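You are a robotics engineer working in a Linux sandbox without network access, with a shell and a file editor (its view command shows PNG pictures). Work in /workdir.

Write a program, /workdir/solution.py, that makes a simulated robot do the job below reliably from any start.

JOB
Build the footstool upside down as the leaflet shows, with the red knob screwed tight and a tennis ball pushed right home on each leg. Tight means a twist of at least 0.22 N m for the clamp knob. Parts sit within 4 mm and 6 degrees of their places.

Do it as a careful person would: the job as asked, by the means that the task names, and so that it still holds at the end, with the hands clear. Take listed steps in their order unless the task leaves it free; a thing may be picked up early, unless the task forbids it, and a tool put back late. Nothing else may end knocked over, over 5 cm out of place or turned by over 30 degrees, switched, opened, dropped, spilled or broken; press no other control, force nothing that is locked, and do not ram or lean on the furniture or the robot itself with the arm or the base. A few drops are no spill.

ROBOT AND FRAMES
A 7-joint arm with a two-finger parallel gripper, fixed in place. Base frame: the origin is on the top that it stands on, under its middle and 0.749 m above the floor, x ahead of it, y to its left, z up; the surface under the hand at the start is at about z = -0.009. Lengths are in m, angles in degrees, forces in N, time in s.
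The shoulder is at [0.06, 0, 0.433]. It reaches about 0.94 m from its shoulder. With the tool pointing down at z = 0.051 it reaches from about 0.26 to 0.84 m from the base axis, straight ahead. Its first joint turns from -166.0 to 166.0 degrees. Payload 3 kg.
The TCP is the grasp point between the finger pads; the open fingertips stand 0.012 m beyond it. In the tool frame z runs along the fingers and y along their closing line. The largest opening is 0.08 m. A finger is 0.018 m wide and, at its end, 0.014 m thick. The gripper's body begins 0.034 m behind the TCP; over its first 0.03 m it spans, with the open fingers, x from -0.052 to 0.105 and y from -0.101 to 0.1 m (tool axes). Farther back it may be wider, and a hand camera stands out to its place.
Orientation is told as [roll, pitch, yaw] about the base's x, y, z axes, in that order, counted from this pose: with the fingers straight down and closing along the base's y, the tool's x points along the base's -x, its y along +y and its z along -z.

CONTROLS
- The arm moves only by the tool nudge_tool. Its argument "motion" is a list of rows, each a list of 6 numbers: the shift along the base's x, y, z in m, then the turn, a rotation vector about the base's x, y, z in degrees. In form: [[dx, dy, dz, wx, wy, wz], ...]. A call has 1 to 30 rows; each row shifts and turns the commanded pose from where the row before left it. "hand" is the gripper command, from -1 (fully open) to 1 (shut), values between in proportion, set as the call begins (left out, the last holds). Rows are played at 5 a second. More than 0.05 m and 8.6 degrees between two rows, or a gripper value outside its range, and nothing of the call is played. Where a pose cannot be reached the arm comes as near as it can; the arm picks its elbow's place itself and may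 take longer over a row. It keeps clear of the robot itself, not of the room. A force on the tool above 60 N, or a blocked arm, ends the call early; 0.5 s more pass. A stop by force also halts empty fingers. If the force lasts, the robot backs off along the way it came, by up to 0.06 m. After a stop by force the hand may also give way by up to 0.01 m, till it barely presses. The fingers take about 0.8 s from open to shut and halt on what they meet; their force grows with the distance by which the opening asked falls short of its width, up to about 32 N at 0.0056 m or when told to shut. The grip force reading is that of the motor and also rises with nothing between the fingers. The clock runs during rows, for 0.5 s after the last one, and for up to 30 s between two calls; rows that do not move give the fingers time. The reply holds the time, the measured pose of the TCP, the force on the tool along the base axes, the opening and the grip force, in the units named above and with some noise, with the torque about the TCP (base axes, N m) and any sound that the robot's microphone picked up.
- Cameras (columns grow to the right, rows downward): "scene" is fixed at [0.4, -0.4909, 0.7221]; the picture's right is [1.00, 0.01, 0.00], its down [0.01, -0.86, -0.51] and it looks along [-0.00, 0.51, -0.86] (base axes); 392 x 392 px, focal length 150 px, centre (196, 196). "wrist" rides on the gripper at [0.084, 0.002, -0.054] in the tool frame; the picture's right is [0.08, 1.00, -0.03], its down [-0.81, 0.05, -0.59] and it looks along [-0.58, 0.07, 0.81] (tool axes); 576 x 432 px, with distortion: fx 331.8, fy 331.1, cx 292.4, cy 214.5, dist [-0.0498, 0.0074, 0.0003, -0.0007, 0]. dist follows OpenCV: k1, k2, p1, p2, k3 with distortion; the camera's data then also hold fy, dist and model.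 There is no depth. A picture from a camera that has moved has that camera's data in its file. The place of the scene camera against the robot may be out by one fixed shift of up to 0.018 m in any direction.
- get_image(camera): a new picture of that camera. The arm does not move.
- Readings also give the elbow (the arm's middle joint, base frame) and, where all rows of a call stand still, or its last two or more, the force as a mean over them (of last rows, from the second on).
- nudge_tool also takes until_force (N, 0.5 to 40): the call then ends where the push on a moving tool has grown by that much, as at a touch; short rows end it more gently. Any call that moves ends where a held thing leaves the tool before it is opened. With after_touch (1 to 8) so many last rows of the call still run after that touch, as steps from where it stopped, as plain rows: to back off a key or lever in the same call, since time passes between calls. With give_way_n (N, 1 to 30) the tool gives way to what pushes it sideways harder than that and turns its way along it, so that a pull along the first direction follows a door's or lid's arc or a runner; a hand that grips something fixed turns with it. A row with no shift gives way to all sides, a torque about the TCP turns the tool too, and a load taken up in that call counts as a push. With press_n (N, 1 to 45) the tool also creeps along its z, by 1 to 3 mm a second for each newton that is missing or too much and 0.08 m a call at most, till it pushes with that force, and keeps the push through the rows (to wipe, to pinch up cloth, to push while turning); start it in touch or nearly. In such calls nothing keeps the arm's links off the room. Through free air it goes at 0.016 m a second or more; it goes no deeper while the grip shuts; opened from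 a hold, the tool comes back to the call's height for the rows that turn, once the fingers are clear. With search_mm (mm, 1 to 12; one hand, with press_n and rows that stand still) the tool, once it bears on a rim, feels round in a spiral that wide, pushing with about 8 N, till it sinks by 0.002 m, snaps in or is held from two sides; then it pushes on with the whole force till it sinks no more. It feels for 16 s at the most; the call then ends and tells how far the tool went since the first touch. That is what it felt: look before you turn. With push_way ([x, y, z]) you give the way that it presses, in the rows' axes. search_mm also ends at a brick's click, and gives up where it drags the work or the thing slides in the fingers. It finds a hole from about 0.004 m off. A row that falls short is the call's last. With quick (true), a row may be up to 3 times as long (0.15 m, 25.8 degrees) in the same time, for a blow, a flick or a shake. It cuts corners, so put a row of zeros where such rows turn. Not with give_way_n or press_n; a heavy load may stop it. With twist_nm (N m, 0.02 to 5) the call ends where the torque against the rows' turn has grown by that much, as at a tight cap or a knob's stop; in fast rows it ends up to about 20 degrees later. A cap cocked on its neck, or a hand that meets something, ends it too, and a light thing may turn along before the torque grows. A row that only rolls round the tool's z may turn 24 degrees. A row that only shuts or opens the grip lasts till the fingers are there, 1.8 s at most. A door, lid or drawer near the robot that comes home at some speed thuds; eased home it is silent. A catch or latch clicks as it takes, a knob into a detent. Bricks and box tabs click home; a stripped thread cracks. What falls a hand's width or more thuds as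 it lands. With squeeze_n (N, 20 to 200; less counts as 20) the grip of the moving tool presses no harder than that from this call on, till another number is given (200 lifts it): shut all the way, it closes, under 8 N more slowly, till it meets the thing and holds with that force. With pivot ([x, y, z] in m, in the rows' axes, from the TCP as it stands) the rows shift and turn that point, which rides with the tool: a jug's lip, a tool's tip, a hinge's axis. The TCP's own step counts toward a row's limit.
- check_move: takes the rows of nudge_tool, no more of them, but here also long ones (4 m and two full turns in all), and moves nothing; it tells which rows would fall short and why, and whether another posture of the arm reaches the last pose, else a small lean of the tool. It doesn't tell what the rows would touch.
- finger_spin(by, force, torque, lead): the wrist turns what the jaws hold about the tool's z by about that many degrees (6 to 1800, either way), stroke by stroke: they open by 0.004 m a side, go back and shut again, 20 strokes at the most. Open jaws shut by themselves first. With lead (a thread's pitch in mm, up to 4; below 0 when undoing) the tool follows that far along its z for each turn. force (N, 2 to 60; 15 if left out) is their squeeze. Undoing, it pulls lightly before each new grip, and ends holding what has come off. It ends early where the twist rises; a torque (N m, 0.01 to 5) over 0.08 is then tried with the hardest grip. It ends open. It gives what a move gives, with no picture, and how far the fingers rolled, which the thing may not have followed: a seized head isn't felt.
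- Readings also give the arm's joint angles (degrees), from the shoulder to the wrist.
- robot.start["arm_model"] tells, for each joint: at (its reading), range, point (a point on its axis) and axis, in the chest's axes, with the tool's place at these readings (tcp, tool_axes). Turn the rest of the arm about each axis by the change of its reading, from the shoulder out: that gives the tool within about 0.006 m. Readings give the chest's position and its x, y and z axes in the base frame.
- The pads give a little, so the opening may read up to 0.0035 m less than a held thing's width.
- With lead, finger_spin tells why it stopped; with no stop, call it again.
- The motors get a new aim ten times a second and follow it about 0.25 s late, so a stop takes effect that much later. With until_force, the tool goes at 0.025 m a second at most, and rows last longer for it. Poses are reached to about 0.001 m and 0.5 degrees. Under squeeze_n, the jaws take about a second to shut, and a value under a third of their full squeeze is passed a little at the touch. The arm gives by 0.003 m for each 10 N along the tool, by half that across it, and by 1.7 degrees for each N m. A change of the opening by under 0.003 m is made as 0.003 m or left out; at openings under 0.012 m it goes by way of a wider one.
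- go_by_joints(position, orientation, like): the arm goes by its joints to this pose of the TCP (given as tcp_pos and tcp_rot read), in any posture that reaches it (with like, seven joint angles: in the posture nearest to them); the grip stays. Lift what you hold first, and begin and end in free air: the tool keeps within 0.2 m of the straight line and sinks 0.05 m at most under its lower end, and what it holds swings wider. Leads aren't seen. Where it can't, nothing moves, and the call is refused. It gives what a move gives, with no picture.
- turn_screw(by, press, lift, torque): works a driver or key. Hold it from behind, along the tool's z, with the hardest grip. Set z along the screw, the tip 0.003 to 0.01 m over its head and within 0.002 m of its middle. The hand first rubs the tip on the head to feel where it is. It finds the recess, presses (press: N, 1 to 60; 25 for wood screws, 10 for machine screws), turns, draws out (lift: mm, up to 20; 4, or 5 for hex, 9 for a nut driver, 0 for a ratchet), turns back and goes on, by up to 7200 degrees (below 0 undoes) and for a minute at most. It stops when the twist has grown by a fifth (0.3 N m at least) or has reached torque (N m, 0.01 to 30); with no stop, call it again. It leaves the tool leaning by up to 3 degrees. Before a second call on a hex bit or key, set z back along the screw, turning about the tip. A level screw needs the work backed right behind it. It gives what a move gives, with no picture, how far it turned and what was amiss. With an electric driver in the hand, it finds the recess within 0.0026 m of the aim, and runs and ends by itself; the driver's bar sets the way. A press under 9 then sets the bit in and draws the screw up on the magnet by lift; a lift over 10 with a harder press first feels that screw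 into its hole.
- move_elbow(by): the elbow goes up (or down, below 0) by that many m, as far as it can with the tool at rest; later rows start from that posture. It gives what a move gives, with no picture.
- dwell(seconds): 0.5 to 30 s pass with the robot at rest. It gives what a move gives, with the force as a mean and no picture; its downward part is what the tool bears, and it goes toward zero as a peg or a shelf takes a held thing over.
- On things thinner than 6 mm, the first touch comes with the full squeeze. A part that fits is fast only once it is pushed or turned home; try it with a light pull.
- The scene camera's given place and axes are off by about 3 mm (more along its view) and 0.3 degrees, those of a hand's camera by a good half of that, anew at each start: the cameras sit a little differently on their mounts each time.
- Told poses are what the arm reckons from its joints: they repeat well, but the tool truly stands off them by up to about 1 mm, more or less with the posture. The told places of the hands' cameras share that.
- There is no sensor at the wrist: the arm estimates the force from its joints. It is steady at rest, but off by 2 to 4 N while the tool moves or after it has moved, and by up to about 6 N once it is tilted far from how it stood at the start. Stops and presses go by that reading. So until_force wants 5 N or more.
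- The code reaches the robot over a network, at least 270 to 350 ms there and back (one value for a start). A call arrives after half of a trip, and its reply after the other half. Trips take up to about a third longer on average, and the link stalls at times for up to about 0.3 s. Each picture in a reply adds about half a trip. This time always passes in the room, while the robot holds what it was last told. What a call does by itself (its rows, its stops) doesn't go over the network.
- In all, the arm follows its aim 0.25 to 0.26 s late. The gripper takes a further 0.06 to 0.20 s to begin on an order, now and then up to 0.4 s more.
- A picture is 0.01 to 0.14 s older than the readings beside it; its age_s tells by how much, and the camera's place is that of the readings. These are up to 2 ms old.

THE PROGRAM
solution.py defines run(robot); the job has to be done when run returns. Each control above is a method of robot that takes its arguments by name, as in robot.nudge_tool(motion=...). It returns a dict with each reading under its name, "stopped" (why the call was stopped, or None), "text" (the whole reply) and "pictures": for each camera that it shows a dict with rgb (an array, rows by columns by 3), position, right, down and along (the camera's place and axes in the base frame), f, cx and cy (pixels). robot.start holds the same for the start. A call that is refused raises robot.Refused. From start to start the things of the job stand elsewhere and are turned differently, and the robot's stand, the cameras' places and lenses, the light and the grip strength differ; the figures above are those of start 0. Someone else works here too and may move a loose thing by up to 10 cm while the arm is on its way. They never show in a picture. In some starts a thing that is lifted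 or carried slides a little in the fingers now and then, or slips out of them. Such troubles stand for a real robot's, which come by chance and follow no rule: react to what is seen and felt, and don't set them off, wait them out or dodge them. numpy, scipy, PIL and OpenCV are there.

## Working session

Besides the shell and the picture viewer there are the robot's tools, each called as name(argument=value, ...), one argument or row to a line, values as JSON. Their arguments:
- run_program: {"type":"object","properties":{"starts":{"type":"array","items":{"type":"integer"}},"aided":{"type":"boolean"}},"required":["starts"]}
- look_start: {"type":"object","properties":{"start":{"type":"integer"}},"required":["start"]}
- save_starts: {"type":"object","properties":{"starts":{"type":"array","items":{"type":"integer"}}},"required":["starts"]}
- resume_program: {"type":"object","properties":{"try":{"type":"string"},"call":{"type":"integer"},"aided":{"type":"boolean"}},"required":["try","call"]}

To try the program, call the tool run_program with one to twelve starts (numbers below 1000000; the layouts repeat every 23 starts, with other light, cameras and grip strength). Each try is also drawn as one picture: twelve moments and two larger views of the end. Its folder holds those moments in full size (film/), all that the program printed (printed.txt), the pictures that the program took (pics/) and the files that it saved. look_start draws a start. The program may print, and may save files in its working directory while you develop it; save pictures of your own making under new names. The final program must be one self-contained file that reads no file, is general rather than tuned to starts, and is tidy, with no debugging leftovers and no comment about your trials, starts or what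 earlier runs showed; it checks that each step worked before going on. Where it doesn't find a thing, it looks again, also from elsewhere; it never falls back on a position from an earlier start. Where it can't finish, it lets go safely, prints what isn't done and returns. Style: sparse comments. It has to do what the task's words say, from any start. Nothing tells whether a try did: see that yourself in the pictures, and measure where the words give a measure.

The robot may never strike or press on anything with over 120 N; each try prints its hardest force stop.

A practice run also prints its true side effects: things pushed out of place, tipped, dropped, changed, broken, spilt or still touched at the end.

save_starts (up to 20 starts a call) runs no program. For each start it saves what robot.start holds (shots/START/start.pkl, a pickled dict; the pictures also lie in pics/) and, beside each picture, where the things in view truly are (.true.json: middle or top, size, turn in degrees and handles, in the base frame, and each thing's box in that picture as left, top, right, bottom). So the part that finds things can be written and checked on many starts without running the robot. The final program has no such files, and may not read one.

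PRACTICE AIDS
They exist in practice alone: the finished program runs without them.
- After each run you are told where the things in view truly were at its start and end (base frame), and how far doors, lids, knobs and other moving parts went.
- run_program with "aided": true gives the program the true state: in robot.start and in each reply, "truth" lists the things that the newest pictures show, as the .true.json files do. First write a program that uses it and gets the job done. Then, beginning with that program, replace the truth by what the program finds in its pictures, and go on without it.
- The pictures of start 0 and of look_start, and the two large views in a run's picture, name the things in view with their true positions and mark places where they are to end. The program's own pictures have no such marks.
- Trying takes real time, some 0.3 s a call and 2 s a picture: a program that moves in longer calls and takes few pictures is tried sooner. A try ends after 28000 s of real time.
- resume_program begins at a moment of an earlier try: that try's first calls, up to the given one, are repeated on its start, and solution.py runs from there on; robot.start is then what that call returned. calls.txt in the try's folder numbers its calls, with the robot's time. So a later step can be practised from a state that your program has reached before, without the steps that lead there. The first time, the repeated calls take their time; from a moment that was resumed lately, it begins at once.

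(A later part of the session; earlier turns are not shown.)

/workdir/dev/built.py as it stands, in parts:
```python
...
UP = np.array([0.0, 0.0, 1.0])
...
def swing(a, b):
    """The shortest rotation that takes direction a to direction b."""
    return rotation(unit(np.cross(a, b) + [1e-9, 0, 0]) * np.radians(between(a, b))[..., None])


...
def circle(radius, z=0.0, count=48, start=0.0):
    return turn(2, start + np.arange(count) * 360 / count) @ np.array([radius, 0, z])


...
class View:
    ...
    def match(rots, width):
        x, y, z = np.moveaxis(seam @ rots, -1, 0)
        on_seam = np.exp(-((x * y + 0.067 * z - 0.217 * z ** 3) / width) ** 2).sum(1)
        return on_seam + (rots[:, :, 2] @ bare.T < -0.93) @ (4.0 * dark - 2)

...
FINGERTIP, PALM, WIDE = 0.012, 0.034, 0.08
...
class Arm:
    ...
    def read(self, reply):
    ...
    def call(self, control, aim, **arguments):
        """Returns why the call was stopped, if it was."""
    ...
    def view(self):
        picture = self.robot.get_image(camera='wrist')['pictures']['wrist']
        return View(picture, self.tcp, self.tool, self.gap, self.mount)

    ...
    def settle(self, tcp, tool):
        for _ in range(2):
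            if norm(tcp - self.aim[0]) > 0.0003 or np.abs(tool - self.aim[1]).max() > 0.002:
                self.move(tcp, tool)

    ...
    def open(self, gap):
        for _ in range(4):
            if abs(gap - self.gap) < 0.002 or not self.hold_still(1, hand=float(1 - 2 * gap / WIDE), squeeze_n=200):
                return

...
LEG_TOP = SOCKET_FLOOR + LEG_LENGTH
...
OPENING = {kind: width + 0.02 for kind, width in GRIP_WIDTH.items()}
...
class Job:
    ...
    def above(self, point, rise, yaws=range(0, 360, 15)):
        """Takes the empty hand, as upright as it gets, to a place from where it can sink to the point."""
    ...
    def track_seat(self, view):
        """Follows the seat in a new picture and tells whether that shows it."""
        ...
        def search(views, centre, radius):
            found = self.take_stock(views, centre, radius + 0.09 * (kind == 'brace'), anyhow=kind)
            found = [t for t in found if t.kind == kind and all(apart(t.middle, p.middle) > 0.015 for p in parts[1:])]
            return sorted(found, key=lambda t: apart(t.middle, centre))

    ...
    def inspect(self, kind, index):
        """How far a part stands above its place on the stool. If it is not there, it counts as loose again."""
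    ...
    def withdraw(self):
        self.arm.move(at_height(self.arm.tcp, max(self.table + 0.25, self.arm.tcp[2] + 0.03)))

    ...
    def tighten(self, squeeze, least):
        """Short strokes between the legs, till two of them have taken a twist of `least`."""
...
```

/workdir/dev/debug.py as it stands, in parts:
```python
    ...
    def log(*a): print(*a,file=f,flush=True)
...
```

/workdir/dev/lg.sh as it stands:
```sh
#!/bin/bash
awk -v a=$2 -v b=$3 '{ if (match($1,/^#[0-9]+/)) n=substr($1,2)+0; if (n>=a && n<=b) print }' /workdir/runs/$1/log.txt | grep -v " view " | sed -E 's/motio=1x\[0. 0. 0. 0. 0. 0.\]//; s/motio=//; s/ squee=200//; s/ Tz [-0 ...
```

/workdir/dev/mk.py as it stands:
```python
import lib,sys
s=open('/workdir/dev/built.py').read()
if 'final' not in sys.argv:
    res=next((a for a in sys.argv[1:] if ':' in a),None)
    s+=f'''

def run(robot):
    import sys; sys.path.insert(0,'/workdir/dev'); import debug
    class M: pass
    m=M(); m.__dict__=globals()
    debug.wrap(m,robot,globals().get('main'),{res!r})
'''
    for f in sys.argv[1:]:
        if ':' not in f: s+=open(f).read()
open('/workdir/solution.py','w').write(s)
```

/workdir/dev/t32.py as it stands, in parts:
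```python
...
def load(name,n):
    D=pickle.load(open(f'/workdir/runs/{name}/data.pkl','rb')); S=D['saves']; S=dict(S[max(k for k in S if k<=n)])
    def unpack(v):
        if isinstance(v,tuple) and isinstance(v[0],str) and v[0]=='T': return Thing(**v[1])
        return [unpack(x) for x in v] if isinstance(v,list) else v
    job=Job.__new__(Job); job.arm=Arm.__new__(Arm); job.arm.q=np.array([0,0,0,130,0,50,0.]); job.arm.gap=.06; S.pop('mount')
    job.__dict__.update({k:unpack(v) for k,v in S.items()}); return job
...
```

```bash
cd /workdir/dev && cat debug.py | head -150; cat > t40.py <<'E'
import glob,re,numpy as np
rows=[]
for f in sorted(glob.glob('/workdir/runs/*/log.txt')):
    n=int(f.split('/')[3][:3])
    if n not in (28,29,31,36,41,45,60): continue
    L=open(f).read().split('\n')
    for i,l in enumerate(L):
        m=re.match(r' HELD (\w+) .*tool \[(.*?)\] tilt (\S+)',l)
        if m:
            e=np.array(m.group(2).split(),float)
            st=0
            for l2 in L[i+1:]:
                if l2.startswith(' STUCK'): st+=1
                if l2.startswith(' LETGO') or l2.startswith('STEP') or l2.startswith(' HELD'): break
            rows.append((m.group(1),f.split('/')[3],e,m.group(3),st))
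for k in ('leg','brace','knob','ball'):
    R=[r for r in rows if r[0]==k]
    E=np.array([r[2] for r in R])
    print(k,len(R),'median',np.median(E,0),'pct',np.percentile(np.abs(E),[50,90,97],axis=0).round(1).tolist())
    for r in R:
        if r[4] or np.hypot(*r[2][:2])>2.6: print('   ',r[1:])
E
python3 t40.py
```

```text
"""dev only: wraps the built program with logging"""
import pickle,traceback,time,numpy as np
def wrap(B,robot,main=None,resume=None):
    np.set_printoptions(precision=1,suppress=True,linewidth=200)
    f=open('log.txt','w'); state=dict(truth=robot.start.get('truth',[]),n=0); views=[]
    def log(*a): print(*a,file=f,flush=True)
    def short(v):
        if isinstance(v,list) and v and isinstance(v[0],list): return f'{len(v)}x{np.sum(v,0)*[1e3,1e3,1e3,1,1,1]}'
        return np.round(v,3).tolist()
    class R:
        Refused=robot.Refused; start=robot.start
        def __getattr__(s,name):
            def call(**k):
                r=getattr(robot,name)(**k); state['n']+=1
                if 'truth' in r: state['truth']=r['truth']
                if name!='get_image':
                    ex={a:b for a,b in r.items() if a not in ('t','tcp_pos','tcp_rot','wrist_force','wrist_torque','finger_gap','grasp_force','stopped','text','pictures','truth','joint angles','elbow','chest position','chest axes','arm_model') and 'allow' not in a and 'stopped' not in a and 'mean' not in a and 'stops so' not in a}
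                    arg=np.round(k['like']).astype(int) if 'like' in k else ' '.join(f'{a[:5]}={short(b)}' for a,b in k.items() if a!='push_way')
                    log(f"  #{state['n']} {name[:5]}",arg,'->',f"t{r['t']:.0f}",np.array(r['tcp_pos'])*1e3,np.array(r['tcp_rot']),'F',np.array(r['wrist_force']),'Tz',r['wrist_torque'][2],'gap',round(r['finger_gap']*1e3,1),(r['stopped'] or '').replace('the force on the tool ','').replace('stopped in ','').replace('changed by as much as was asked','touch')[:45].split('touch')[0],str(list(ex.values()))[:110] if ex else '',np.round(r['joint angles']).astype(int) if name in('finger_spin','move_elbow') or state.get('q') else '')
                return r
            return call
    def kind(t): return t['name'].split()[-1]
    def true(th):
        T=[t for t in state['truth'] if kind(t)==th.kind]
        if not T: return 'no truth'
        mid=th.place([0,0,.066]) if th.kind=='seat' else th.middle+(th.kind=='ball')*.0013*th.axis
        t=min(T,key=lambda t:np.linalg.norm(t['centre']-mid)); e=(mid-t['centre'])*1e3
        return f"err {e} tool {e@job.arm.tool} tilt {th.tilt:.1f}/{t['tilt']} yaw {B.heading(th.rot[:,0]):.1f}/{t['yaw']}"
    def desc(t): return f"{t.kind} {t.p*1e3} s{t.support:.2f} {true(t)}"
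    def hook(cls,name,after=None,before=None):
        old=getattr(cls,name)
        def new(s,*a,**k):
            if before: before(s,*a)
            r=old(s,*a,**k)
            if after: after(s,r,*a)
            return r
        setattr(cls,name,new)
    old=B.View.__init__
    def vinit(s,picture,tcp,tool,gap,mount):
        old(s,picture,tcp,tool,gap,mount); s.n=state['n']; s.i=len(views)
        views.append(dict(n=s.n,args=({k:v for k,v in picture.items() if k!='rgb'},tcp,tool,gap),truth=state['truth'],held=job.held.__dict__.copy() if state.get('job') and job.held else None))
        log(f'  #{s.n} view {s.i}')
    B.View.__init__=vinit
    stocks=[]
    def stock(s,r,V,c,rad,*a):
        stocks.append(dict(views=[v.i for v in V],centre=c,radius=rad,seat=s.seat.__dict__.copy(),done=list(s.placed)))
        for t in r: log(' FOUND',desc(t))
    hook(B.Job,'take_stock',stock)
    hook(B.Job,'calibrate',lambda s,r,*a:log(' CAL',desc(r),f'k {r.scale:.3f}',s.arm.mount*1e3))
    hook(B.Job,'bring',lambda s,r,*a:log(' HELD',desc(s.in_hand()),'rel',s.held.p*1e3))
    hook(B.Job,'inspect',lambda s,r,*a:log(' INSPECT',*a,round(r*1e3,1)))
    hook(B.Job,'put_down',None,lambda s,*a:log('PUTDOWN',s.held.kind))
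    hook(B.Job,'fetch',lambda s,r,*a:log(' GOT',desc(r),'rel pitch',round(np.degrees(np.arctan2(s.held.axis[0],-s.held.axis[2]))),s.held.p*1e3),lambda s,*a:save())
    hook(B.Job,'track_seat',lambda s,r,*a:log(' SEAT',r,desc(s.seat)))
    hook(B.Job,'find_seat',lambda s,r,*a:log(' FINDSEAT',desc(s.seat)))
    hook(B.Job,'sink',lambda s,r,*a:r or log(' STUCK',desc(s.in_hand())))
    def lf(s,*a):
        T=[t for v in views for t in v['truth'] if 'leaflet' in t['name']]
        log(' LEAFLET',s.leaflet.p*1e3,f'{s.leaflet.support:.2f}',T and ((s.leaflet.p-T[0]['centre'])[:2]*1e3,round((B.heading(s.leaflet.rot[:,0])-T[0]['yaw']+180)%360-180)))
    hook(B.Job,'tighten',lambda s,r,*a:log('TIGHT',r,state.pop('tw',None)))
    hook(B.Job,'stroke',lambda s,r,*a:state.setdefault('tw',[]).append(round(float(r),2)))
    hook(B.Job,'gauge',None,lf)
    hook(B.Job,'let_go',None,lambda s,*a:log(' LETGO',desc(s.in_hand())))
    saves={}
    def pack(v):
        if isinstance(v,B.Thing): return ('T',{k:np.copy(x) if isinstance(x,np.ndarray) else x for k,x in v.__dict__.items()})
        return [pack(x) for x in v] if isinstance(v,list) else v
    def unpack(v):
        if isinstance(v,tuple) and isinstance(v[0],str) and v[0]=='T': return B.Thing(**v[1])
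        return [unpack(x) for x in v] if isinstance(v,list) else v
    def save(): saves[state['n']]=dict({k:pack(v) for k,v in job.__dict__.items() if k not in('arm','log','state','desc')},mount=job.arm.mount.copy())
    hook(B.Job,'fit_part',None,lambda s,*a:(save(),log('STEP',*a,f"at #{state['n']} cpu {time.process_time():.0f}")))
    def pr(*a): save(); log('PRINT',*a)
    B.print=pr
    job=B.Job(R()); state['job']=1; job.log=log; job.state=state; job.desc=desc
    if resume:
        name,n=resume.split(':'); S=pickle.load(open(f'/workdir/runs/{name}/data.pkl','rb'))['saves']; S=dict(S[max(k for k in S if k<=int(n))]); state['n']=int(n)
        job.arm.mount[:]=S.pop('mount'); job.__dict__.update({k:unpack(v) for k,v in S.items()}); B.Job.survey=B.Job.make_room=lambda s:None
        fp=B.Job.fit_part; B.Job.fit_part=lambda s,*a:a in s.done or fp(s,*a)
    try: (main or B.Job.build)(job)
    except Exception as e: log(traceback.format_exc()); print('CRASH',repr(e))
    log('END',job.done)
    pickle.dump(dict(saves=saves,views=views,stocks=stocks,mount=job.arm.mount,seat=job.seat and job.seat.__dict__,leaflet=job.leaflet and job.leaflet.__dict__),open('data.pkl','wb'))
leg 229 median [ 0.  -0.1  0. ] pct [[0.4, 0.3, 0.5], [1.1, 0.9, 1.7], [1.9, 1.3, 3.9]]
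    ('031_start25', array([ -0.4,  -0.1, -17.6]), '0.1/0', 11)
    ('031_start31', array([14.9, -0.2, -9.4]), '0.1/0', 11)
    ('031_start31', array([ 0.7, -0.3, -2. ]), '0.1/3', 1)
    ('031_start34', array([  0.9,   0.3, -24.9]), '0.2/0', 11)
    ('031_start34', array([  5.6,  -0.1, -16.1]), '0.2/0', 8)
    ('036_start38', array([ -0.4,   0.4, -24.9]), '0.2/1', 1)
    ('036_start41', array([  0.5,   0.1, -23. ]), '0.3/0', 1)
    ('041_start32', array([0.2, 0.1, 0.4]), '0.3/0', 1)
    ('060_start305', array([-3.4,  0.4,  0. ]), '0.3/1', 6)
    ('060_start305', array([-2.9, -0.1,  1.4]), '0.2/1', 0)
brace 54 median [ 0.1  -0.1   0.55] pct [[0.5, 0.4, 0.9], [1.5, 0.7, 2.6], [2.6, 1.1, 5.2]]
    ('031_start26', array([-3.7, -1.2,  0.7]), '0.2/0', 1)
    ('036_start39', array([2.4, 0.4, 0.4]), '0.1/0', 2)
    ('045_start234', array([-2.8, -0.2,  0.6]), '0.3/0', 0)
knob 54 median [ 0.1   0.   -0.05] pct [[0.4, 0.4, 0.6], [1.1, 0.9, 1.6], [2.7, 0.9, 2.0]]
    ('029_start22', array([-1. ,  0.6, -4.6]), '0.2/0', 5)
    ('031_start29', array([ 2.5,  0. , -0.3]), '0.1/5', 2)
    ('036_start37', array([-3.4, -0.6,  0.4]), '0.2/0', 1)
    ('036_start39', array([-2.9, -0. ,  0.7]), '0.1/1', 1)
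    ('045_start233', array([-0.4, -0.2, -1.6]), '0.0/0', 5)
ball 191 median [0.2 0.  0.2] pct [[0.4, 0.3, 0.5], [1.0, 0.6, 1.7], [1.5, 0.9, 2.6]]
    ('029_start22', array([ 2.9, -0.5, -5. ]), '0.1/3', 0)
    ('031_start25', array([ 2.5, -0.4, -2.7]), '0.3/6', 11)
    ('036_start45', array([ 0.2, -0.8, -0.2]), '0.2/0', 1)
```

```bash
cd /workdir/dev && cat > t41.py <<'E'
import glob,re,numpy as np
out=[]
for f in sorted(glob.glob('/workdir/runs/*/log.txt')):
    n=int(f.split('/')[3][:3])
    if n not in (36,41,45,47,48,49,60): continue
    L=open(f).read().split('\n')
    S=[]
    for l in L:
        m=re.match(r'  #(\d+) finge (.*?) -> t\d+ \[(.*?)\] .* gap \S+ (.*)',l)
        if m:
            p=np.array(m.group(3).split(),float); r=np.hypot(p[0]-60,p[1])
            rest=m.group(4); k=re.search(r'\[([\d.]+), (\d+)',rest); lim=re.search(r'limit at (\d+)',rest)
            q=re.findall(r'\[([-\d ]+)\]',rest)[-1].split()
            S.append((round(r),int(float(k.group(1))) if k else None,int(k.group(2)) if k else None,int(q[5]),'F'+lim.group(1) if lim else ''))
    T=[l.replace('TIGHT ','')[:60] for l in L if l.startswith('TIGHT')]
    if S: out.append((S[0][0],f.split('/')[3].replace('_start','/'),' '.join(f'{a}:{b}/{c}j{d}{e}' for a,b,c,d,e in S),len(T),T[-1:] ))
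for o in sorted(out): print(*o[1:])
E
python3 t41.py | cut -c1-250
```

```text
Traceback (most recent call last):
  File "/workdir/dev/t41.py", line 13, in <module>
    q=re.findall(r'\[([-\d ]+)\]',rest)[-1].split()
      ~~~~~~~~~~~~~~~~~~~~~~~~~~~~~~~~~^^^^
IndexError: list index out of range
```

```bash
cd /workdir/dev && cat > t42.py <<'E'
import glob,json,numpy as np,pickle
# seat radius per layout from all logs with truth
D={}
for f in sorted(glob.glob('/workdir/runs/*/data.pkl')):
    s=int(f.split('start')[-1].split('/')[0].split('_')[0])%23
    if s in D and len(D[s])>=4: continue
    try: V=pickle.load(open(f,'rb'))['views']
    except Exception as e: continue
    d=D.setdefault(s,{})
    for v in V[:16]:
        for t in v.get('truth',[]):
            if t['name'] in ('footstool seat','footstool leaflet','tennis ball tray','brace tray'): d.setdefault(t['name'],t)
pickle.dump(D,open('layouts.pkl','wb'))
for s in sorted(D):
    d=D[s]; c=np.array(d['footstool seat']['centre']); 
    print(s,round(np.hypot(c[0]-.06,c[1]),3),[k.split()[-2][:4]+k.split()[-1][:2] for k in d])
print(d)
E
python3 t42.py
```

```text
0 0.283 ['balltr', 'footle', 'footse', 'bractr']
1 0.281 ['footle', 'balltr', 'footse', 'bractr']
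2 0.284 ['balltr', 'footle', 'footse', 'bractr']
3 0.641 ['footse', 'bractr', 'balltr', 'footle']
4 0.473 ['footse', 'balltr', 'bractr', 'footle']
5 0.372 ['footle', 'footse', 'balltr', 'bractr']
6 0.479 ['bractr', 'footse', 'balltr', 'footle']
7 0.292 ['footse', 'footle', 'bractr', 'balltr']
8 0.376 ['footle', 'footse', 'balltr', 'bractr']
9 0.273 ['balltr', 'footle', 'footse', 'bractr']
10 0.648 ['bractr', 'footse', 'balltr', 'footle']
11 0.383 ['bractr', 'footse', 'balltr', 'footle']
12 0.619 ['footle', 'footse', 'balltr', 'bractr']
13 0.459 ['footse', 'balltr', 'bractr', 'footle']
14 0.277 ['footle', 'footse', 'balltr', 'bractr']
15 0.281 ['bractr', 'footse', 'balltr', 'footle']
16 0.644 ['bractr', 'footse', 'balltr', 'footle']
17 0.678 ['footle', 'footse', 'balltr', 'bractr']
18 0.443 ['footse', 'bractr', 'footle', 'balltr']
19 0.474 ['footse', 'bractr', 'balltr', 'footle']
20 0.287 ['footle', 'balltr', 'footse', 'bractr']
21 0.673 ['footle', 'footse', 'balltr', 'bractr']
22 0.657 ['footle', 'footse', 'balltr', 'bractr']
{'footstool leaflet': {'name': 'footstool leaflet', 'centre': [0.595, 0.061, 0.126], 'size': [0.41, 0.188, 0.259], 'yaw': 133.0, 'tilt': 0, 'foot_top_z': [-0.004, 0.255]}, 'footstool seat': {'name': 'footstool seat', 'centre': [0.554, 0.433, 0.061], 'size': [0.256, 0.256, 0.13], 'yaw': 130.0, 'tilt': 0, 'foot_top_z': [-0.004, 0.126]}, 'tennis ball tray': {'name': 'tennis ball tray', 'centre': [0.778, 0.252, 0.01], 'size': [0.209, 0.266, 0.028], 'yaw': 142.0, 'tilt': 0, 'foot_top_z': [-0.004, 0.023]}, 'brace tray': {'name': 'brace tray', 'centre': [0.345, 0.664, 0.01], 'size': [0.209, 0.266, 0.028], 'yaw': 133.0, 'tilt': 0, 'foot_top_z': [-0.004, 0.023]}}
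```

```bash
cd /workdir/dev && sed -i "s/q=re.findall(r'\\\\\[(\[-\\\\d \]+)\\\\\]',rest)\[-1\].split()/q=(['0 0 0 0 0 0']+re.findall(r'\\\\[([-\\\\d ]+)\\\\]',rest))[-1].split()/" t41.py && grep -n "q=" t41.py && python3 t41.py | cut -c1-230
```

```text
13:            q=(['0 0 0 0 0 0']+re.findall(r'\[([-\d ]+)\]',rest))[-1].split()
041/147 308:540/5j0 308:540/5j0 309:540/7j0 308:463/6j0 1 ['True [0.4, 0.54]']
045/244 313:540/4j0 312:540/5j0 312:540/5j0 313:361/5j0 1 ['True [0.32, 0.33]']
047/38 313:540/5j4 309:540/5j3 304:540/5j2 304:540/5j3 322:130/2j3 0 []
060/301 313:540/4j6 313:540/4j7 312:540/4j6 312:540/4j6 311:397/5j1 1 ['True [0.25, 0.44, 0.49]']
036/37 315:519/7j0 315:540/5j0 316:540/5j0 315:85/3j0 2 ['True [0.39, 0.5]']
060/38 315:540/4j7 309:540/4j6 302:171/2j6F80 303:540/5j3 294:85/2j3F107 292:365/5j1 3 ['True [0.28, 0.38, 0.54]']
036/38 316:540/4j0 314:540/4j0 310:540/4j0 306:540/4j0 308:249/4j0 1 ['True [0.34, 0.31, 0.38]']
041/38 317:540/4j0 316:540/5j0 316:540/5j0 312:540/5j0 313:236/4j0 1 ['True [0.42, 0.48]']
060/300 317:540/4j4 317:540/5j3 318:540/5j2 312:362/5j2 312:1/2j3 2 ['True [0.22, 0.31, 0.26, 0.16, 0.25, 0.35]']
045/38 318:540/5j0 311:540/5j0 299:540/5j0 317:0/0j0 288:540/5j0 280:120/2j0 276:138/3j0 276:41/2j0 276:11/2j0 276:15/2j0 276:11/2j0 275:2/2j0 1 ['False [0.02, 0.03, 0.05]']
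060/231 318:540/4j6 318:540/4j6 318:540/4j5 318:322/4j4 316:2/2j3 2 ['True [0.42, 0.4]']
041/32 319:540/4j0 319:540/4j0 319:540/4j0 319:446/5j0 1 ['True [0.34, 0.54]']
045/230 319:540/4j0 319:540/4j0 317:540/6j0 312:540/6j0 317:1/2j0 1 ['True [0.31, 0.66, 0.72]']
041/25 320:540/4j0 321:540/4j0 319:540/4j0 318:540/4j0 317:398/5j0 1 ['True [0.38, 0.43]']
060/306 321:540/4j4 321:540/5j4 321:540/5j5 321:309/5j2 1 ['True [0.2, 0.32, 0.54, 0.4]']
036/43 322:540/5j0 322:540/5j0 322:540/5j0 320:377/5j0 1 ['True [0.41, 0.43]']
045/237 322:540/4j0 322:540/5j0 322:540/5j0 322:295/5j0 1 ['True [0.23, 0.39, 0.3, 0.25, 0.21, 0.29, 0.47]']
060/304 371:540/4j9 371:540/4j8 371:540/4j9 371:540/4j9 370:477/5j7 1 ['True [0.36, 0.3, 0.34]']
045/235 372:540/5j0 372:540/5j0 372:540/5j0 372:540/5j0 372:402/5j0 1 ['True [0.25, 0.39, 0.52]']
041/100 377:540/4j0 376:540/5j0 373:540/7j0 371:540/5j0 370:64/3j0 1 ['True [0.03, 0.47, 0.52]']
041/123 377:540/4j0 376:540/4j0 377:540/4j0 376:540/4j0 375:116/3j0 1 ['True [0.35, 0.65]']
041/31 377:540/4j0 377:540/5j0 375:540/5j0 375:540/5j0 375:114/4j0 1 ['True [0.26, 0.47, 0.76]']
041/34 382:540/4j0 383:540/4j0 382:540/4j0 383:340/4j0 1 ['True [0.42, 0.23, 0.36]']
036/41 443:540/4j0 442:540/4j0 442:540/4j0 443:450/5j0 1 ['True [0.38, 0.41]']
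041/41 443:540/4j0 443:471/7j0 443:540/5j0 443:521/8j0 1 ['True [0.33, 0.42]']
036/36 459:540/4j0 459:540/4j0 460:433/6j0 462:220/4j0 2 ['True [0.2, 0.47, 0.65]']
045/243 459:540/4j0 459:540/4j0 459:540/6j0 458:293/5j0 1 ['True [0.38, 0.69]']
045/234 473:432/4j0 473:540/7j0 472:540/7j0 473:436/5j0 1 ['True [0.22, 0.48, 0.59]']
041/134 474:540/4j0 473:540/4j0 471:540/6j0 473:540/4j0 473:415/5j0 1 ['True [0.18, 0.35, 0.54]']
060/303 474:540/4j19 474:540/7j16 473:540/5j16 473:395/5j17 1 ['True [0.39, 0.66]']
060/236 479:540/4j16 479:540/5j15 479:540/5j16 479:512/6j17 1 ['True [0.25, 0.49, 0.62]']
045/242 618:540/4j0 619:540/4j0 619:540/4j0 619:414/5j0 1 ['True [0.39, 0.43]']
036/35 619:540/4j0 619:540/5j0 619:482/6j0 620:292/4j0 2 ['True [0.45, 0.54]']
045/233 637:540/6j0 637:417/6j0 637:540/4j0 637:540/4j0 637:339/4j0 2 ['True [0.08, 0.07, 0.32, 0.31]']
060/302 641:540/4j36 641:540/4j33 640:540/4j33 640:540/4j33 640:332/4j33 1 ['True [0.29, 0.51, 0.71]']
036/39 643:540/4j0 643:540/5j0 643:540/5j0 643:164/4j0 1 ['True [0.35, 0.22, 0.26, 0.27, 0.44]']
045/240 648:540/5j0 649:540/6j0 648:540/4j0 648:461/5j0 648:2/2j0 647:0/2j0 3 ['True [0.29, 0.43, 0.39]']
036/45 657:540/5j0 656:540/6j0 656:540/5j0 657:348/5j0 1 ['True [0.38, 0.51]']
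036/44 674:540/8j0 674:540/8j0 672:485/8j0 672:344/6j0 671:135/3j0 3 ['True [0.32, 0.7]']
036/40 678:540/4j0 678:540/4j0 678:540/4j0 678:540/4j0 678:389/5j0 1 ['True [0.17, 0.44, 0.22, 0.12, 0.31, 0.36]']
```

```bash
cd /workdir/dev && cat > t43.py <<'E'
import pickle,numpy as np,cv2
D=pickle.load(open('layouts.pkl','rb'))
ims=[]
for s in (0,1,2,7,9,14,15,20):
    im=np.full((330,330,3),255,np.uint8)
    P=lambda p:(int(165-p[1]*250),int(270-p[0]*250))
    cv2.circle(im,P((.06,0)),25,(0,0,0),1); cv2.circle(im,P((.06,0)),90,(200,200,200),1)
    for k,t in D[s].items():
        c=np.array(t['centre'][:2])
        if 'seat' in k: cv2.circle(im,P(c),int(t['size'][0]/2*250),(0,0,200),1); continue
        a=np.radians(t['yaw']); R=np.array([[np.cos(a),-np.sin(a)],[np.sin(a),np.cos(a)]])
        pts=[P(c+R@(np.array(t['size'][:2])/2*u)) for u in ((1,1),(1,-1),(-1,-1),(-1,1))]
        cv2.polylines(im,[np.array(pts)],True,(0,150,0) if 'tray' in k else (200,0,0))
    cv2.putText(im,str(s),(5,20),0,.6,(0,0,0))
    sc=cv2.resize(cv2.imread(f'/workdir/shots/{s}/pics/000_scene.png'),(330,330))
    ims.append(np.vstack([im,sc]))
cv2.imwrite('/workdir/tmp/a.png',np.vstack([np.hstack(ims[:4]),np.hstack(ims[4:])]))
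E
ls /workdir/shots/1/pics; python3 t43.py
```

```text
000_scene.json
000_scene.png
000_scene.true.json
000_wrist.json
000_wrist.png
000_wrist.true.json
```

View /workdir/tmp/a.png

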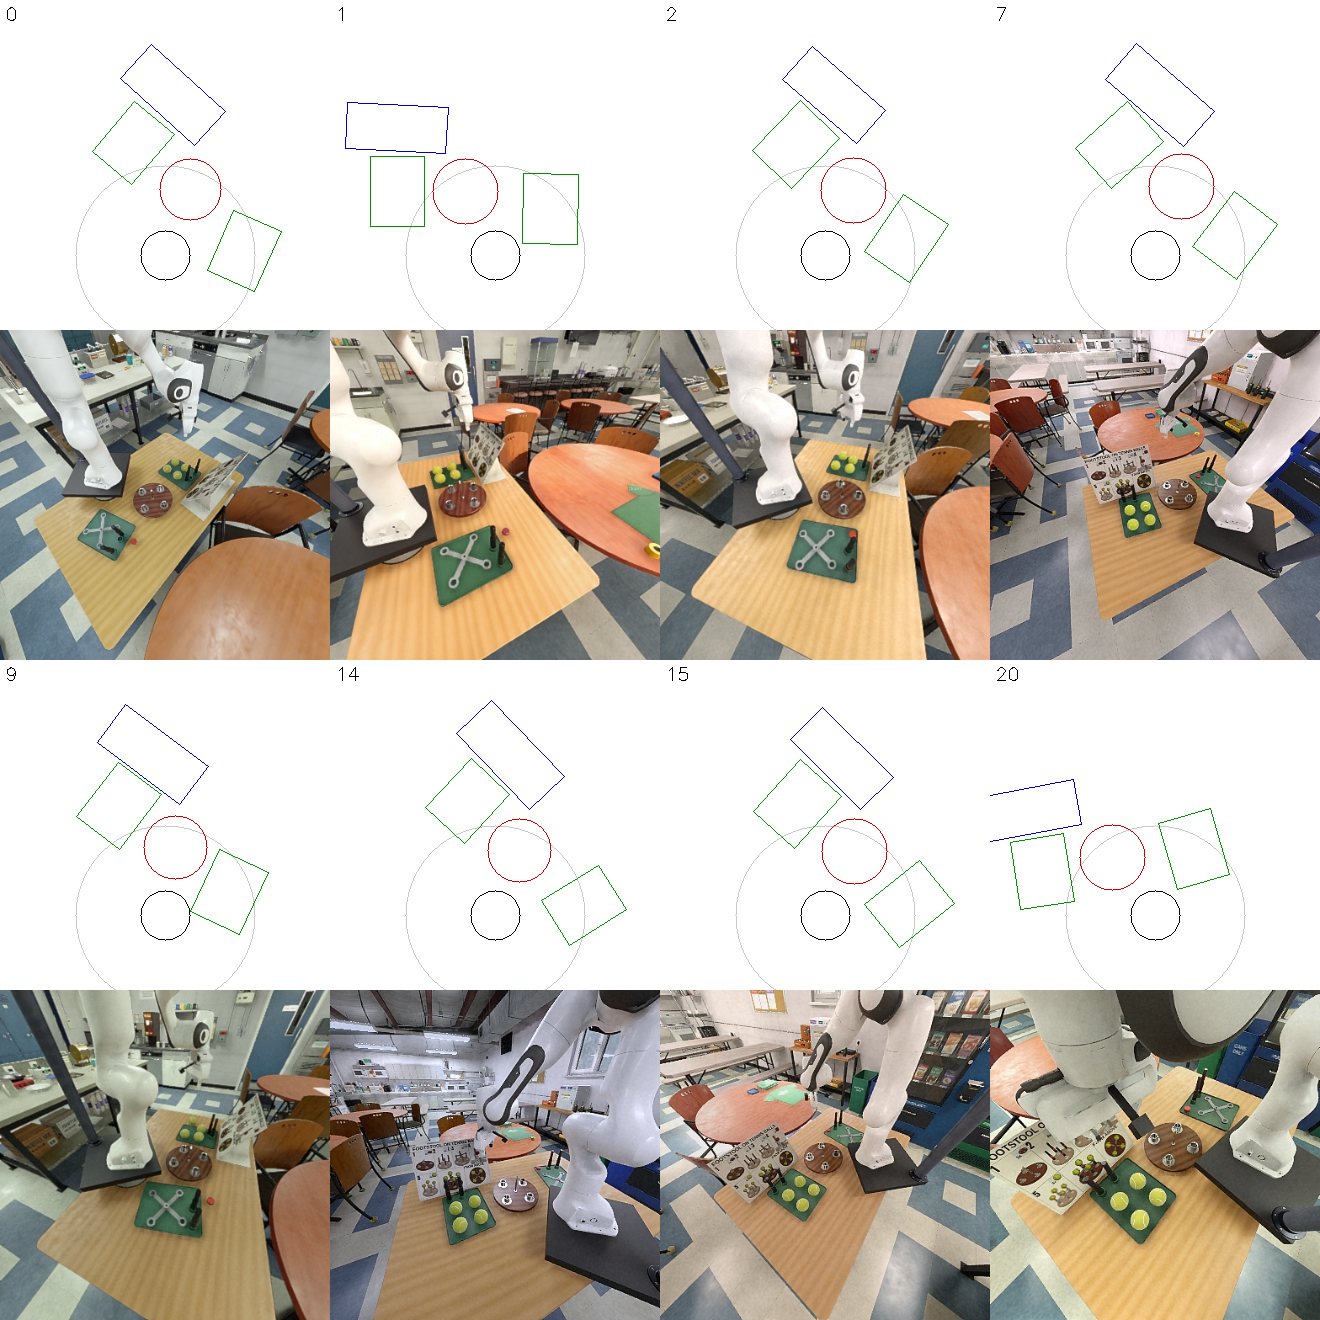

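```bash
cd /workdir/dev
for t in 036_start44 060_start300 060_start301 036_start35; do echo $t; grep -n "INSPECT knob" -B3 ../runs/$t/log.txt | head -4 | cut -c1-100; done
cat > x8.py <<'E'


def main(job):
    arm = job.arm
    if ('knob', 0) not in job.placed: job.placed.append(('knob', 0))
    job.loose = [t for t in job.loose if t.kind != 'knob']
    job.inspect('knob', 0)
    force = float(open('/workdir/dev/x8.txt').read())
    height = UP * (job.seat.scale * LEG_TOP - PALM + 0.003)
    arm.open(OPENING['knob'])
    job.above(job.seat.p + height, 0.06)
    idle = 0
    for i in range(24):
        arm.settle(job.seat.p + height, swing(arm.tool[:, 2], -UP) @ arm.tool)
        stopped = arm.call('finger_spin', arm.aim, by=540, force=force, torque=0.08, lead=0.1)
        if i == 0 or stopped: job.log('TEXT', repr(arm.reply['text'][:150]), stopped)
        idle = idle + 1 if arm.reply['fingers rolled'] < 30 else 0
        job.track_seat(arm.view())
        if idle == 3: break
    arm.open(OPENING['knob'])
    job.withdraw()
    job.inspect('knob', 0)
    job.tighten(30, 0.32)
E
echo 20 > x8.txt; python3 mk.py x8.py 060_start38:196
```

```text
036_start44
241-  #163 nudge motio=5x[-0.6  0.1 98.6  0.   0.   0. ] -> t365 [505.8 502.2 241.5] [-0.1 -0.1 93.1
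242-  #164 view 47
243- SEAT True seat [505.8 503.4  -8.3] s1.00 err [-0.2  0.4 -0.1] tool [-0.4  0.2  0.1] tilt 0.0/0 
244: INSPECT knob 0 6.5
060_start300
263-  #185 nudge motio=5x[ 0.   0.  98.5  0.   0.   0. ] -> t396 [346.6 134.7 248.5] [  0.1   0.  16
264-  #186 view 49
265- SEAT True seat [347.3 133.9  -2.5] s0.99 err [ 0.3 -1.1 -0.3] tool [0.6 1.  0.3] tilt 0.0/0 yaw
266: INSPECT knob 0 6.0
060_start301
262-  #183 nudge motio=5x[ 0.   0.  95.8  0.   0.   0. ] -> t400 [ 344.9 -126.6  247.4] [ 0.   0.2 2
263-  #184 view 49
264- SEAT True seat [ 345.4 -126.8   -3.8] s0.99 err [-0.6 -0.8  0.3] tool [ 0.9 -0.5 -0.3] tilt 0.0
265: INSPECT knob 0 8.1
036_start35
266-  #181 nudge motio=5x[ 0.   0.1 98.4  0.   0.   0. ] -> t394 [543.3 387.5 248.1] [ -0.2   0.1 17
267-  #182 view 50
268- SEAT True seat [543.6 386.9  -1.9] s0.99 err [ 0.6 -0.1  1.5] tool [ 0.6  0.1 -1.5] tilt 0.0/0 
269: INSPECT knob 0 6.4
```

resume_program(
  try="060_start38",
  call=196,
  aided=true,
)

```text
start 38: the program ran to its end; ended at 603 s after 65 calls; force stops 3, the hardest at 85 N; side effects: none; picture: runs/061_start38/film.png
truly, at the start (base frame, m): footstool leg middle [0.624, 0.096, 0.081], turned -76.0 degrees; footstool leg middle [0.165, -0.416, 0.081], turned 30.0 degrees; footstool leg middle [0.578, 0.043, 0.081], turned -1.0 degrees; footstool leg middle [0.11, -0.46, 0.081], turned -173.0 degrees; cross brace middle [0.064, -0.308, 0.009], turned 132.0 degrees; tennis ball middle [0.548, 0.137, 0.032], turned -170.0 degrees; tennis ball middle [0.481, 0.063, 0.032], turned 143.0 degrees; tennis ball middle [0.473, 0.204, 0.032], turned 118.0 degrees; tennis ball middle [0.406, 0.129, 0.032], turned 121.0 degrees; tennis ball tray middle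 [0.503, 0.11, 0.011], turned -132.0 degrees; footstool leaflet middle [0.686, -0.067, 0.123], turned -135.0 degrees; footstool seat middle [0.315, -0.117, 0.065], turned -136.0 degrees
truly, at the end (base frame, m): footstool leg middle [0.426, -0.171, 0.101], turned -108.0 degrees; footstool leg middle [0.383, -0.049, 0.101], turned 100.0 degrees; footstool leg middle [0.304, -0.214, 0.101], turned -28.0 degrees; footstool leg middle [0.261, -0.092, 0.101], turned -154.0 degrees; cross brace middle [0.343, -0.131, 0.114], turned -161.0 degrees; tennis ball middle [0.547, 0.137, 0.032], turned -170.0 degrees; tennis ball middle [0.481, 0.063, 0.032], turned 143.0 degrees; tennis ball middle [0.473, 0.204, 0.032], turned 118.0 degrees; tennis ball middle [0.406, 0.129, 0.032], turned 121.0 degrees; clamp knob middle [0.344, -0.131, 0.139], turned -16.0 degrees; footstool seat middle [0.344, -0.131, 0.065], turned -161.0 degrees; tennis ball tray middle [0.503, 0.11, 0.011], turned -132.0 degrees; footstool leaflet middle [0.688, -0.066, 0.123], turned -135.0 degrees; brace tray middle [0.103, -0.338, 0.011], turned -141.0 degrees
```

```bash
cd /workdir/dev && ./lg.sh 061_start38 196 300 260 | grep -v "SEAT\|0. 0. 0. 0. 0. -3" | head -50; python3 - <<'E'
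import pickle
for r in ('061_start38','060_start38','060_start301'):
    V=pickle.load(open(f'/workdir/runs/{r}/data.pkl','rb'))['views']
    print(r,[(v['n'],t['yaw'],t['tilt'],t['foot_top_z']) for v in V if 180<v['n']<262 for t in v['truth'] if 'knob' in t['name']])
E
```

```text
 INSPECT knob 0 6.5
 #198 go_by [-25 -9 0 171 0 18 -69] -> [347. -133.6 211.1] [0.3 -0.1 44.2] F [2.2 -0.4 0.1] gap 50.8 
 #199 nudge 3x[0. 0. -60. 0. -0. 0.1] -> [347.4 -132.9 151.4] [0.3 -0.1 44.2] F [1.7 0.5 0.3] gap 50.8 
 #200 finge by=540 force=20.0 torqu=0.08 lead=0.1 -> [333.4 -125.9 147.6] [0. 0.6 -92.9] F [0.4 0.6 1. ] gap 50.6 [540.0, 7] [2 8 -16 169 42 4 38]
TEXT 't: 495.0\ntcp_pos: [0.3334, -0.1259, 0.1476]\ntcp_rot: [0.0, 0.6, -92.9]\nwrist_force: [0.4, 0.6, 1.0]\nmean force: [-0.57, 1.28, 2.19]\nwrist_torque: [-0.' None
 #202 nudge 1x[13.6 -7.5 3.9 -0.6 0. -0. ] -> [344.7 -132.9 151.1] [-0.4 0.2 -93. ] F [-7.1 1.6 3.9] gap 51.5 
 #203 nudge 1x[2.3 -0.5 0.4 -0.2 -0.4 0.1] -> [345.3 -133.3 151.4] [-0.3 -0.1 -92.9] F [-9.9 3.1 2.7] gap 51.7 
 #204 finge by=540 force=20.0 torqu=0.08 lead=0.1 -> [337.7 -119.8 162.1] [-0.9 0. 7.8] F [-2. 6.4 11.7] gap 13.1 the grip shut on nothing [260.0, 2] [-5 3 -17 172 2 4 -32]
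TEXT 't: 529.9\ntcp_pos: [0.3377, -0.1198, 0.1621]\ntcp_rot: [-0.9, 0.0, 7.8]\nwrist_force: [-2.0, 6.4, 11.7]\nwrist_torque: [0.45, -0.02, -0.09]\nfinger_gap: 0.' the grip shut on nothing
 #206 nudge 1x[9.3 -13.6 -10.6 0.9 0.1 -0. ] -> [344.6 -129.6 161.8] [0.3 0. 7.9] F [-12. 19.2 42.5] gap 0.0 
 #207 nudge 1x[2.4 -3.8 -10.3 -0.3 -0. -0.1] -> [345. -130.3 163.7] [0.5 0.1 7.7] F [1.4 1. 2.2] gap 0.0 row 1: passed its limit at 85 N (the readings 
 #208 finge by=540 force=20.0 torqu=0.08 lead=0.1 -> [344.9 -130.2 163.2] [0.4 0.1 7.9] F [0.7 0.8 0.2] gap 0.0 the jaws are shut, and hold nothing [0.0, 0] [-10 4 -12 170 9 7 -39]
TEXT 't: 535.6\ntcp_pos: [0.3449, -0.1302, 0.1632]\ntcp_rot: [0.4, 0.1, 7.9]\nwrist_force: [0.7, 0.8, 0.2]\nmean force: [0.72, 0.86, 0.83]\nwrist_torque: [0.04, ' the jaws are shut, and hold nothing
 #210 nudge 1x[-2.6 -1.8 -11.7 -0.4 -0.2 0. ] -> [344.6 -130.2 161.8] [-0.1 -0.4 8.1] F [1. 13.3 38.4] gap 0.0 
 #211 nudge 1x[-2.3 -1.8 -10.3 0. 0.4 -0.2] -> [344.3 -130.8 162.2] [0.1 -0.4 8.2] F [2. 1.4 2.5] gap 0.0 row 1: passed its limit at 76 N (the readings 
 #212 finge by=540 force=20.0 torqu=0.08 lead=0.1 -> [344.4 -131. 163.5] [0. -0.6 8.2] F [0.9 1.8 0.7] gap 0.0 the jaws are shut, and hold nothing [0.0, 0] [-10 4 -12 170 11 6 -41]
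TEXT 't: 541.0\ntcp_pos: [0.3444, -0.131, 0.1635]\ntcp_rot: [0.0, -0.6, 8.2]\nwrist_force: [0.9, 1.8, 0.7]\nmean force: [0.9, 1.76, 1.2]\nwrist_torque: [0.01, 0.' the jaws are shut, and hold nothing
 #214 nudge 1x[-2. -1.2 -12. -0.1 0.6 -0. ] -> [344.6 -131.3 161.8] [0. -0.5 8.3] F [-2.6 6.2 41.3] gap 0.0 
 #215 nudge 1x[-2.2 -0.9 -10.3 -0.1 0.5 -0.1] -> [345.1 -132. 163.4] [0.2 -0.5 8.1] F [1.3 -0.1 2.6] gap 0.0 row 1: passed its limit at 72 N (the readings 
 #216 finge by=540 force=20.0 torqu=0.08 lead=0.1 -> [343.9 -131.6 163.6] [0.1 -0.5 8.2] F [0.9 0.8 0.5] gap 0.0 the jaws are shut, and hold nothing [0.0, 0] [-9 4 -13 170 12 6 -42]
TEXT 't: 546.3\ntcp_pos: [0.3439, -0.1316, 0.1636]\ntcp_rot: [0.1, -0.5, 8.2]\nwrist_force: [0.9, 0.8, 0.5]\nmean force: [0.94, 0.81, 0.96]\nwrist_torque: [-0.03' the jaws are shut, and hold nothing
 #218 nudge hand=-0.275 -> [343.9 -131.6 163.5] [0.1 -0.5 8.2] F [0.9 0.8 0.4] gap 50.6 
 #219 nudge 5x[0. 0. 86.2 ] -> [343.3 -131.7 249.4] [0.1 -0.5 8.2] F [1. 0.5 -0.5] gap 50.6 
 INSPECT knob 0 4.9
 #221 go_by [-24 -15 -1 152 0 43 -33] -> [430. -172.2 329.7] [0.1 -0.5 8.3] F [1. 1.1 0.7] gap 50.6 
 #222 go_by [-25 -12 0 172 0 20 -56] -> [341.9 -132.1 217.9] [-0.1 -0.1 31.2] F [0.9 0.7 1. ] gap 50.6 
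 #223 nudge 4x[-0. 0. -73.4 ] -> [342.6 -132.3 144.2] [0.1 0.2 31.3] F [0.7 1.5 1.5] gap 50.6 
 #224 nudge hand=1.0 squee=30 -> [342.4 -132.3 144.4] [0.1 0.2 31.2] F [0.6 1.3 2.1] gap 33.1 
 #233 nudge hand=-0.275 -> [342.4 -132.2 144.2] [0. 0.1 7.4] F [0.3 1.5 0. ] gap 51.1 
 #235 nudge 4x[-0.3 0.2 0. -0.1 -0.1 23.8] -> [341.6 -132.2 141.2] [-0.1 -0.1 31.1] F [2.1 -0.4 0.1] gap 51.1 
 #236 nudge 1x[0.5 0.2 3.1 0. 0.1 0.1] -> [341.6 -132.3 144.4] [-0.1 -0.1 30.9] F [1.9 -0.8 0. ] gap 51.1 
 #237 nudge hand=1.0 squee=30 -> [341.8 -132.5 144.3] [-0.1 -0.1 30.8] F [1.3 -4.3 0.1] gap 33.4 
 #246 nudge hand=-0.275 -> [341.7 -132.2 144.1] [-0.1 -0.2 6.9] F [1.6 -0.1 -0.4] gap 51.3 
 #248 nudge 5x[0.6 0.4 0.1 0. 0.2 24.3] -> [342.6 -131.7 141.8] [0. 0.3 31.2] F [0.4 0. 0.5] gap 51.3 
 #249 nudge 1x[-0.3 -0.1 2.5 0.2 -0.3 -0. ] -> [342.7 -131.6 143.5] [0. 0.3 31.1] F [1.6 0.2 0.2] gap 51.3 
 #250 nudge hand=1.0 squee=30 -> [342.5 -131.8 143.5] [0.1 -0.3 31.2] F [1.9 -0.3 1.2] gap 33.1 
 #259 nudge hand=-0.275 -> [342.4 -131.7 143.3] [0.1 -0.3 7.4] F [0.6 -0.6 2.6] gap 51.3 
 #260 nudge 6x[-0.1 0. 106.4 ] -> [341.3 -131. 247.9] [0.1 -0.3 7.4] F [-0.1 -0.4 0. ] gap 51.3 
TIGHT False [0.02, 0.04, -0.02]
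END [('leg', 0), ('leg', 1), ('leg', 2), ('leg', 3), ('brace', 0)]
061_start38 [(197, 146.0, 0, [0.13, 0.153]), (201, -48.0, 0, [0.128, 0.151]), (205, 55.0, 0, [0.127, 0.15]), (209, 54.0, 0, [0.127, 0.15]), (213, 55.0, 0, [0.127, 0.15]), (217, 55.0, 0, [0.127, 0.15]), (220, 55.0, 0, [0.127, 0.15]), (234, 31.0, 0, [0.127, 0.15]), (247, 7.0, 0, [0.127, 0.15])]
060_start38 [(183, 92.0, 0, [0.001, 0.024]), (191, 146.0, 0, [0.166, 0.189]), (196, 146.0, 0, [0.13, 0.153]), (200, -32.0, 0, [0.128, 0.151]), (203, 147.0, 0, [0.126, 0.149]), (208, -53.0, 0, [0.126, 0.149]), (225, -77.0, 0, [0.126, 0.149]), (238, -101.0, 0, [0.126, 0.148]), (256, 56.0, 0, [0.124, 0.147]), (261, -24.0, 0, [0.123, 0.146])]
060_start301 [(184, -21.0, 0, [0.129, 0.151]), (189, 158.0, 0, [0.127, 0.15]), (192, -23.0, 0, [0.125, 0.148]), (194, 157.0, 0, [0.123, 0.146]), (197, -24.0, 0, [0.121, 0.144]), (201, -80.0, 0, [0.12, 0.143]), (215, -96.0, 0, [0.12, 0.143]), (227, -111.0, 0, [0.12, 0.142]), (244, -122.0, 0, [0.12, 0.142]), (246, -122.0, 0, [0.12, 0.142]), (248, -122.0, 0, [0.12, 0.142]), (255, -122.0, 0, [0.12, 0.142]), (261, -122.0, 0, [0.12, 0.142])]
```

```bash
cd /workdir/dev && cat > t44.py <<'E'
import glob,re,numpy as np
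for f in sorted(glob.glob('/workdir/runs/*/log.txt')):
    n=int(f.split('/')[3][:3])
    if n not in (36,41,45,47,60): continue
    L=open(f).read().split('\n'); S=[]; q0=None; r0=None
    for l in L:
        m=re.match(r'  #(\d+) go_by \[(.*?)\] -> t\d+ \[(.*?)\] \[(.*?)\]',l)
        if m: q0=(' '.join(m.group(2).split()),m.group(4).split()[-1])
        m=re.match(r'  #(\d+) finge (.*?) -> t(\d+) \[(.*?)\] \[(.*?)\] .* gap \S+ (.*)',l)
        if m:
            p=np.array(m.group(4).split(),float); r=np.hypot(p[0]-60,p[1]); r0=r0 or r
            if q0: S.append(f'| {q0[0]} y{q0[1]} z{p[2]:.0f}:'); q0=None
            q=(['']+re.findall(r'\[([-\d ]+)\]',m.group(6)))[-1]
            S.append(f"{r:.0f} y{m.group(5).split()[-1]} [{' '.join(q.split())}]")
    if S and r0<380: print(f.split('/')[3],*S[:6])
E
python3 t44.py | cut -c1-260
```

```text
036_start37 | -21 -8 0 171 0 16 -49 y28.9 z142: 315 y-101. [] | -20 -8 0 171 0 16 -27 y7.1 z144: 315 y6.2 [] 316 y5.4 [] 315 y-88.9 []
036_start38 | -25 -9 0 171 0 18 -69 y44.3 z150: 316 y-136.2 [] 314 y-137.3 [] 310 y-137.4 [] 306 y-137.9 [] 308 y23. []
036_start43 | 37 -7 0 170 0 17 50 y-12.7 z146: 322 y-13.2 [] 322 y-14.7 [] 322 y-15.1 [] 320 y6.3 []
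041_start100 | -68 0 0 160 0 19 -140 y72. z145: 377 y-108.4 [] 376 y-108.7 [] 373 y-119.4 [] 371 y-119.6 [] 370 y142.4 []
041_start123 | -68 0 0 160 0 19 -50 y-17.6 z146: 377 y161.9 [] 376 y161.7 [] 377 y161.6 [] 376 y161. [] 375 y-104. []
041_start147 | -9 -9 0 172 0 16 40 y-48.1 z143: 308 y-48.2 [] 308 y-48.6 [] 309 y-51. [] 308 y9.9 []
041_start25 | -24 -8 0 171 0 17 -46 y22.5 z146: 320 y-157.9 [] 321 y-158. [] 319 y-158.8 [] 318 y-158.7 [] 317 y22. []
041_start31 | -68 0 0 160 0 19 -140 y71.8 z145: 377 y-108.5 [] 377 y-108.8 [] 375 y-109.1 [] 375 y-109.5 [] 375 y-42.5 []
041_start32 | -8 -7 0 171 0 16 -44 y36.2 z143: 319 y-144.5 [] 319 y-145.6 [] 319 y-146.3 [] 319 y-24.7 []
041_start38 | -25 -9 0 171 0 18 -158 y133.1 z150: 317 y-47.5 [] 316 y-47.5 [] 316 y-47.8 [] 312 y-48.5 [] 313 y-57. []
045_start230 | -55 -5 37 170 12 14 60 y-89.8 z131: 319 y-90.5 [] 319 y-90.6 [] 317 y-34.7 [] 312 y-76. [] 317 y-78.2 []
045_start235 | 49 -1 0 161 0 20 59 y-10.5 z148: 372 y-11.1 [] 372 y-11. [] 372 y-11.2 [] 372 y-11.7 [] 372 y-42.2 []
045_start237 | -21 -6 0 170 0 16 -140 y119.6 z142: 322 y-61.1 [] 322 y-61.7 [] 322 y-62.9 [] 322 y-7.2 []
045_start244 | -20 -8 0 172 0 16 -139 y118.8 z144: 313 y-61.3 [] 312 y-62. [] 312 y-62.5 [] 313 y-5.9 []
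045_start38 | -25 -9 0 171 0 18 21 y-45.6 z151: 318 y-46.2 [] 311 y-47.1 [] 299 y-48.2 [] 317 y-48.2 [] | -34 -11 10 170 12 31 15 y-51.2 z153:
047_start38 313 y-46.3 [-8 8 -12 169 16 4 10] 309 y-46.7 [-14 7 -5 170 20 3 7] 304 y-48.2 [-10 7 -10 170 18 2 10] 304 y-48.7 [-10 7 -8 170 20 3 10] 322 y-2.6 [-22 8 0 168 11 3 -30]
060_start231 | 25 -9 0 171 0 18 -47 y71.8 z149: 318 y-108.3 [57 10 -22 166 37 6 107] 318 y-108.9 [58 10 -22 166 39 6 106] 318 y-110.2 [58 10 -22 167 38 5 109] 318 y-61. [42 8 -11 168 23 4 70] | 26 -9 0 171 0 18 -31 y56.5 z150:
060_start300 | 25 -9 0 171 0 18 -152 y176.9 z148: 317 y-3.6 [46 9 -13 168 29 4 8] 317 y-4.1 [33 8 -4 169 14 3 19] 318 y-4.9 [31 8 -5 169 6 2 25] 312 y38. [20 8 2 170 -5 2 -10] | 24 -9 0 172 0 17 -36 y60.3 z149:
060_start301 | -24 -9 0 172 0 17 -47 y23.3 z147: 313 y-157.4 [15 11 -25 166 49 6 98] 313 y-157.5 [14 10 -25 166 47 7 100] 312 y-157.7 [11 11 -22 166 49 6 98] 312 y-158.2 [12 11 -24 166 48 6 100] 311 y26.8 [-27 8 0 170 -12 1 -42]
060_start304 | 49 -1 0 161 0 20 -106 y154.6 z149: 371 y-25.9 [64 13 -11 159 14 9 64] 371 y-26.7 [63 13 -11 159 14 8 65] 371 y-27.1 [62 12 -10 160 13 9 66] 371 y-27.8 [65 13 -12 159 14 9 67] 370 y79.9 [40 12 6 160 -9 7 -25]
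060_start306 | -21 -6 0 170 0 16 -141 y120.2 z140: 321 y-60.8 [7 12 -16 165 46 4 7] 321 y-61.3 [0 11 -12 166 36 4 15] 321 y-62.8 [-4 11 -9 166 33 5 17] 321 y42.3 [-23 11 -1 168 -12 2 -54]
060_start38 | -25 -9 0 171 0 18 -69 y44.3 z150: 315 y-136.6 [17 10 -30 167 42 7 82] 309 y-137.6 [13 9 -26 167 43 6 81] 302 y-158.2 [18 9 -30 168 46 6 100] | -20 -10 -6 171 0 25 12 y-38.3 z152: 303 y-39.3 [-9 6 -11 171 18 3 2]
```

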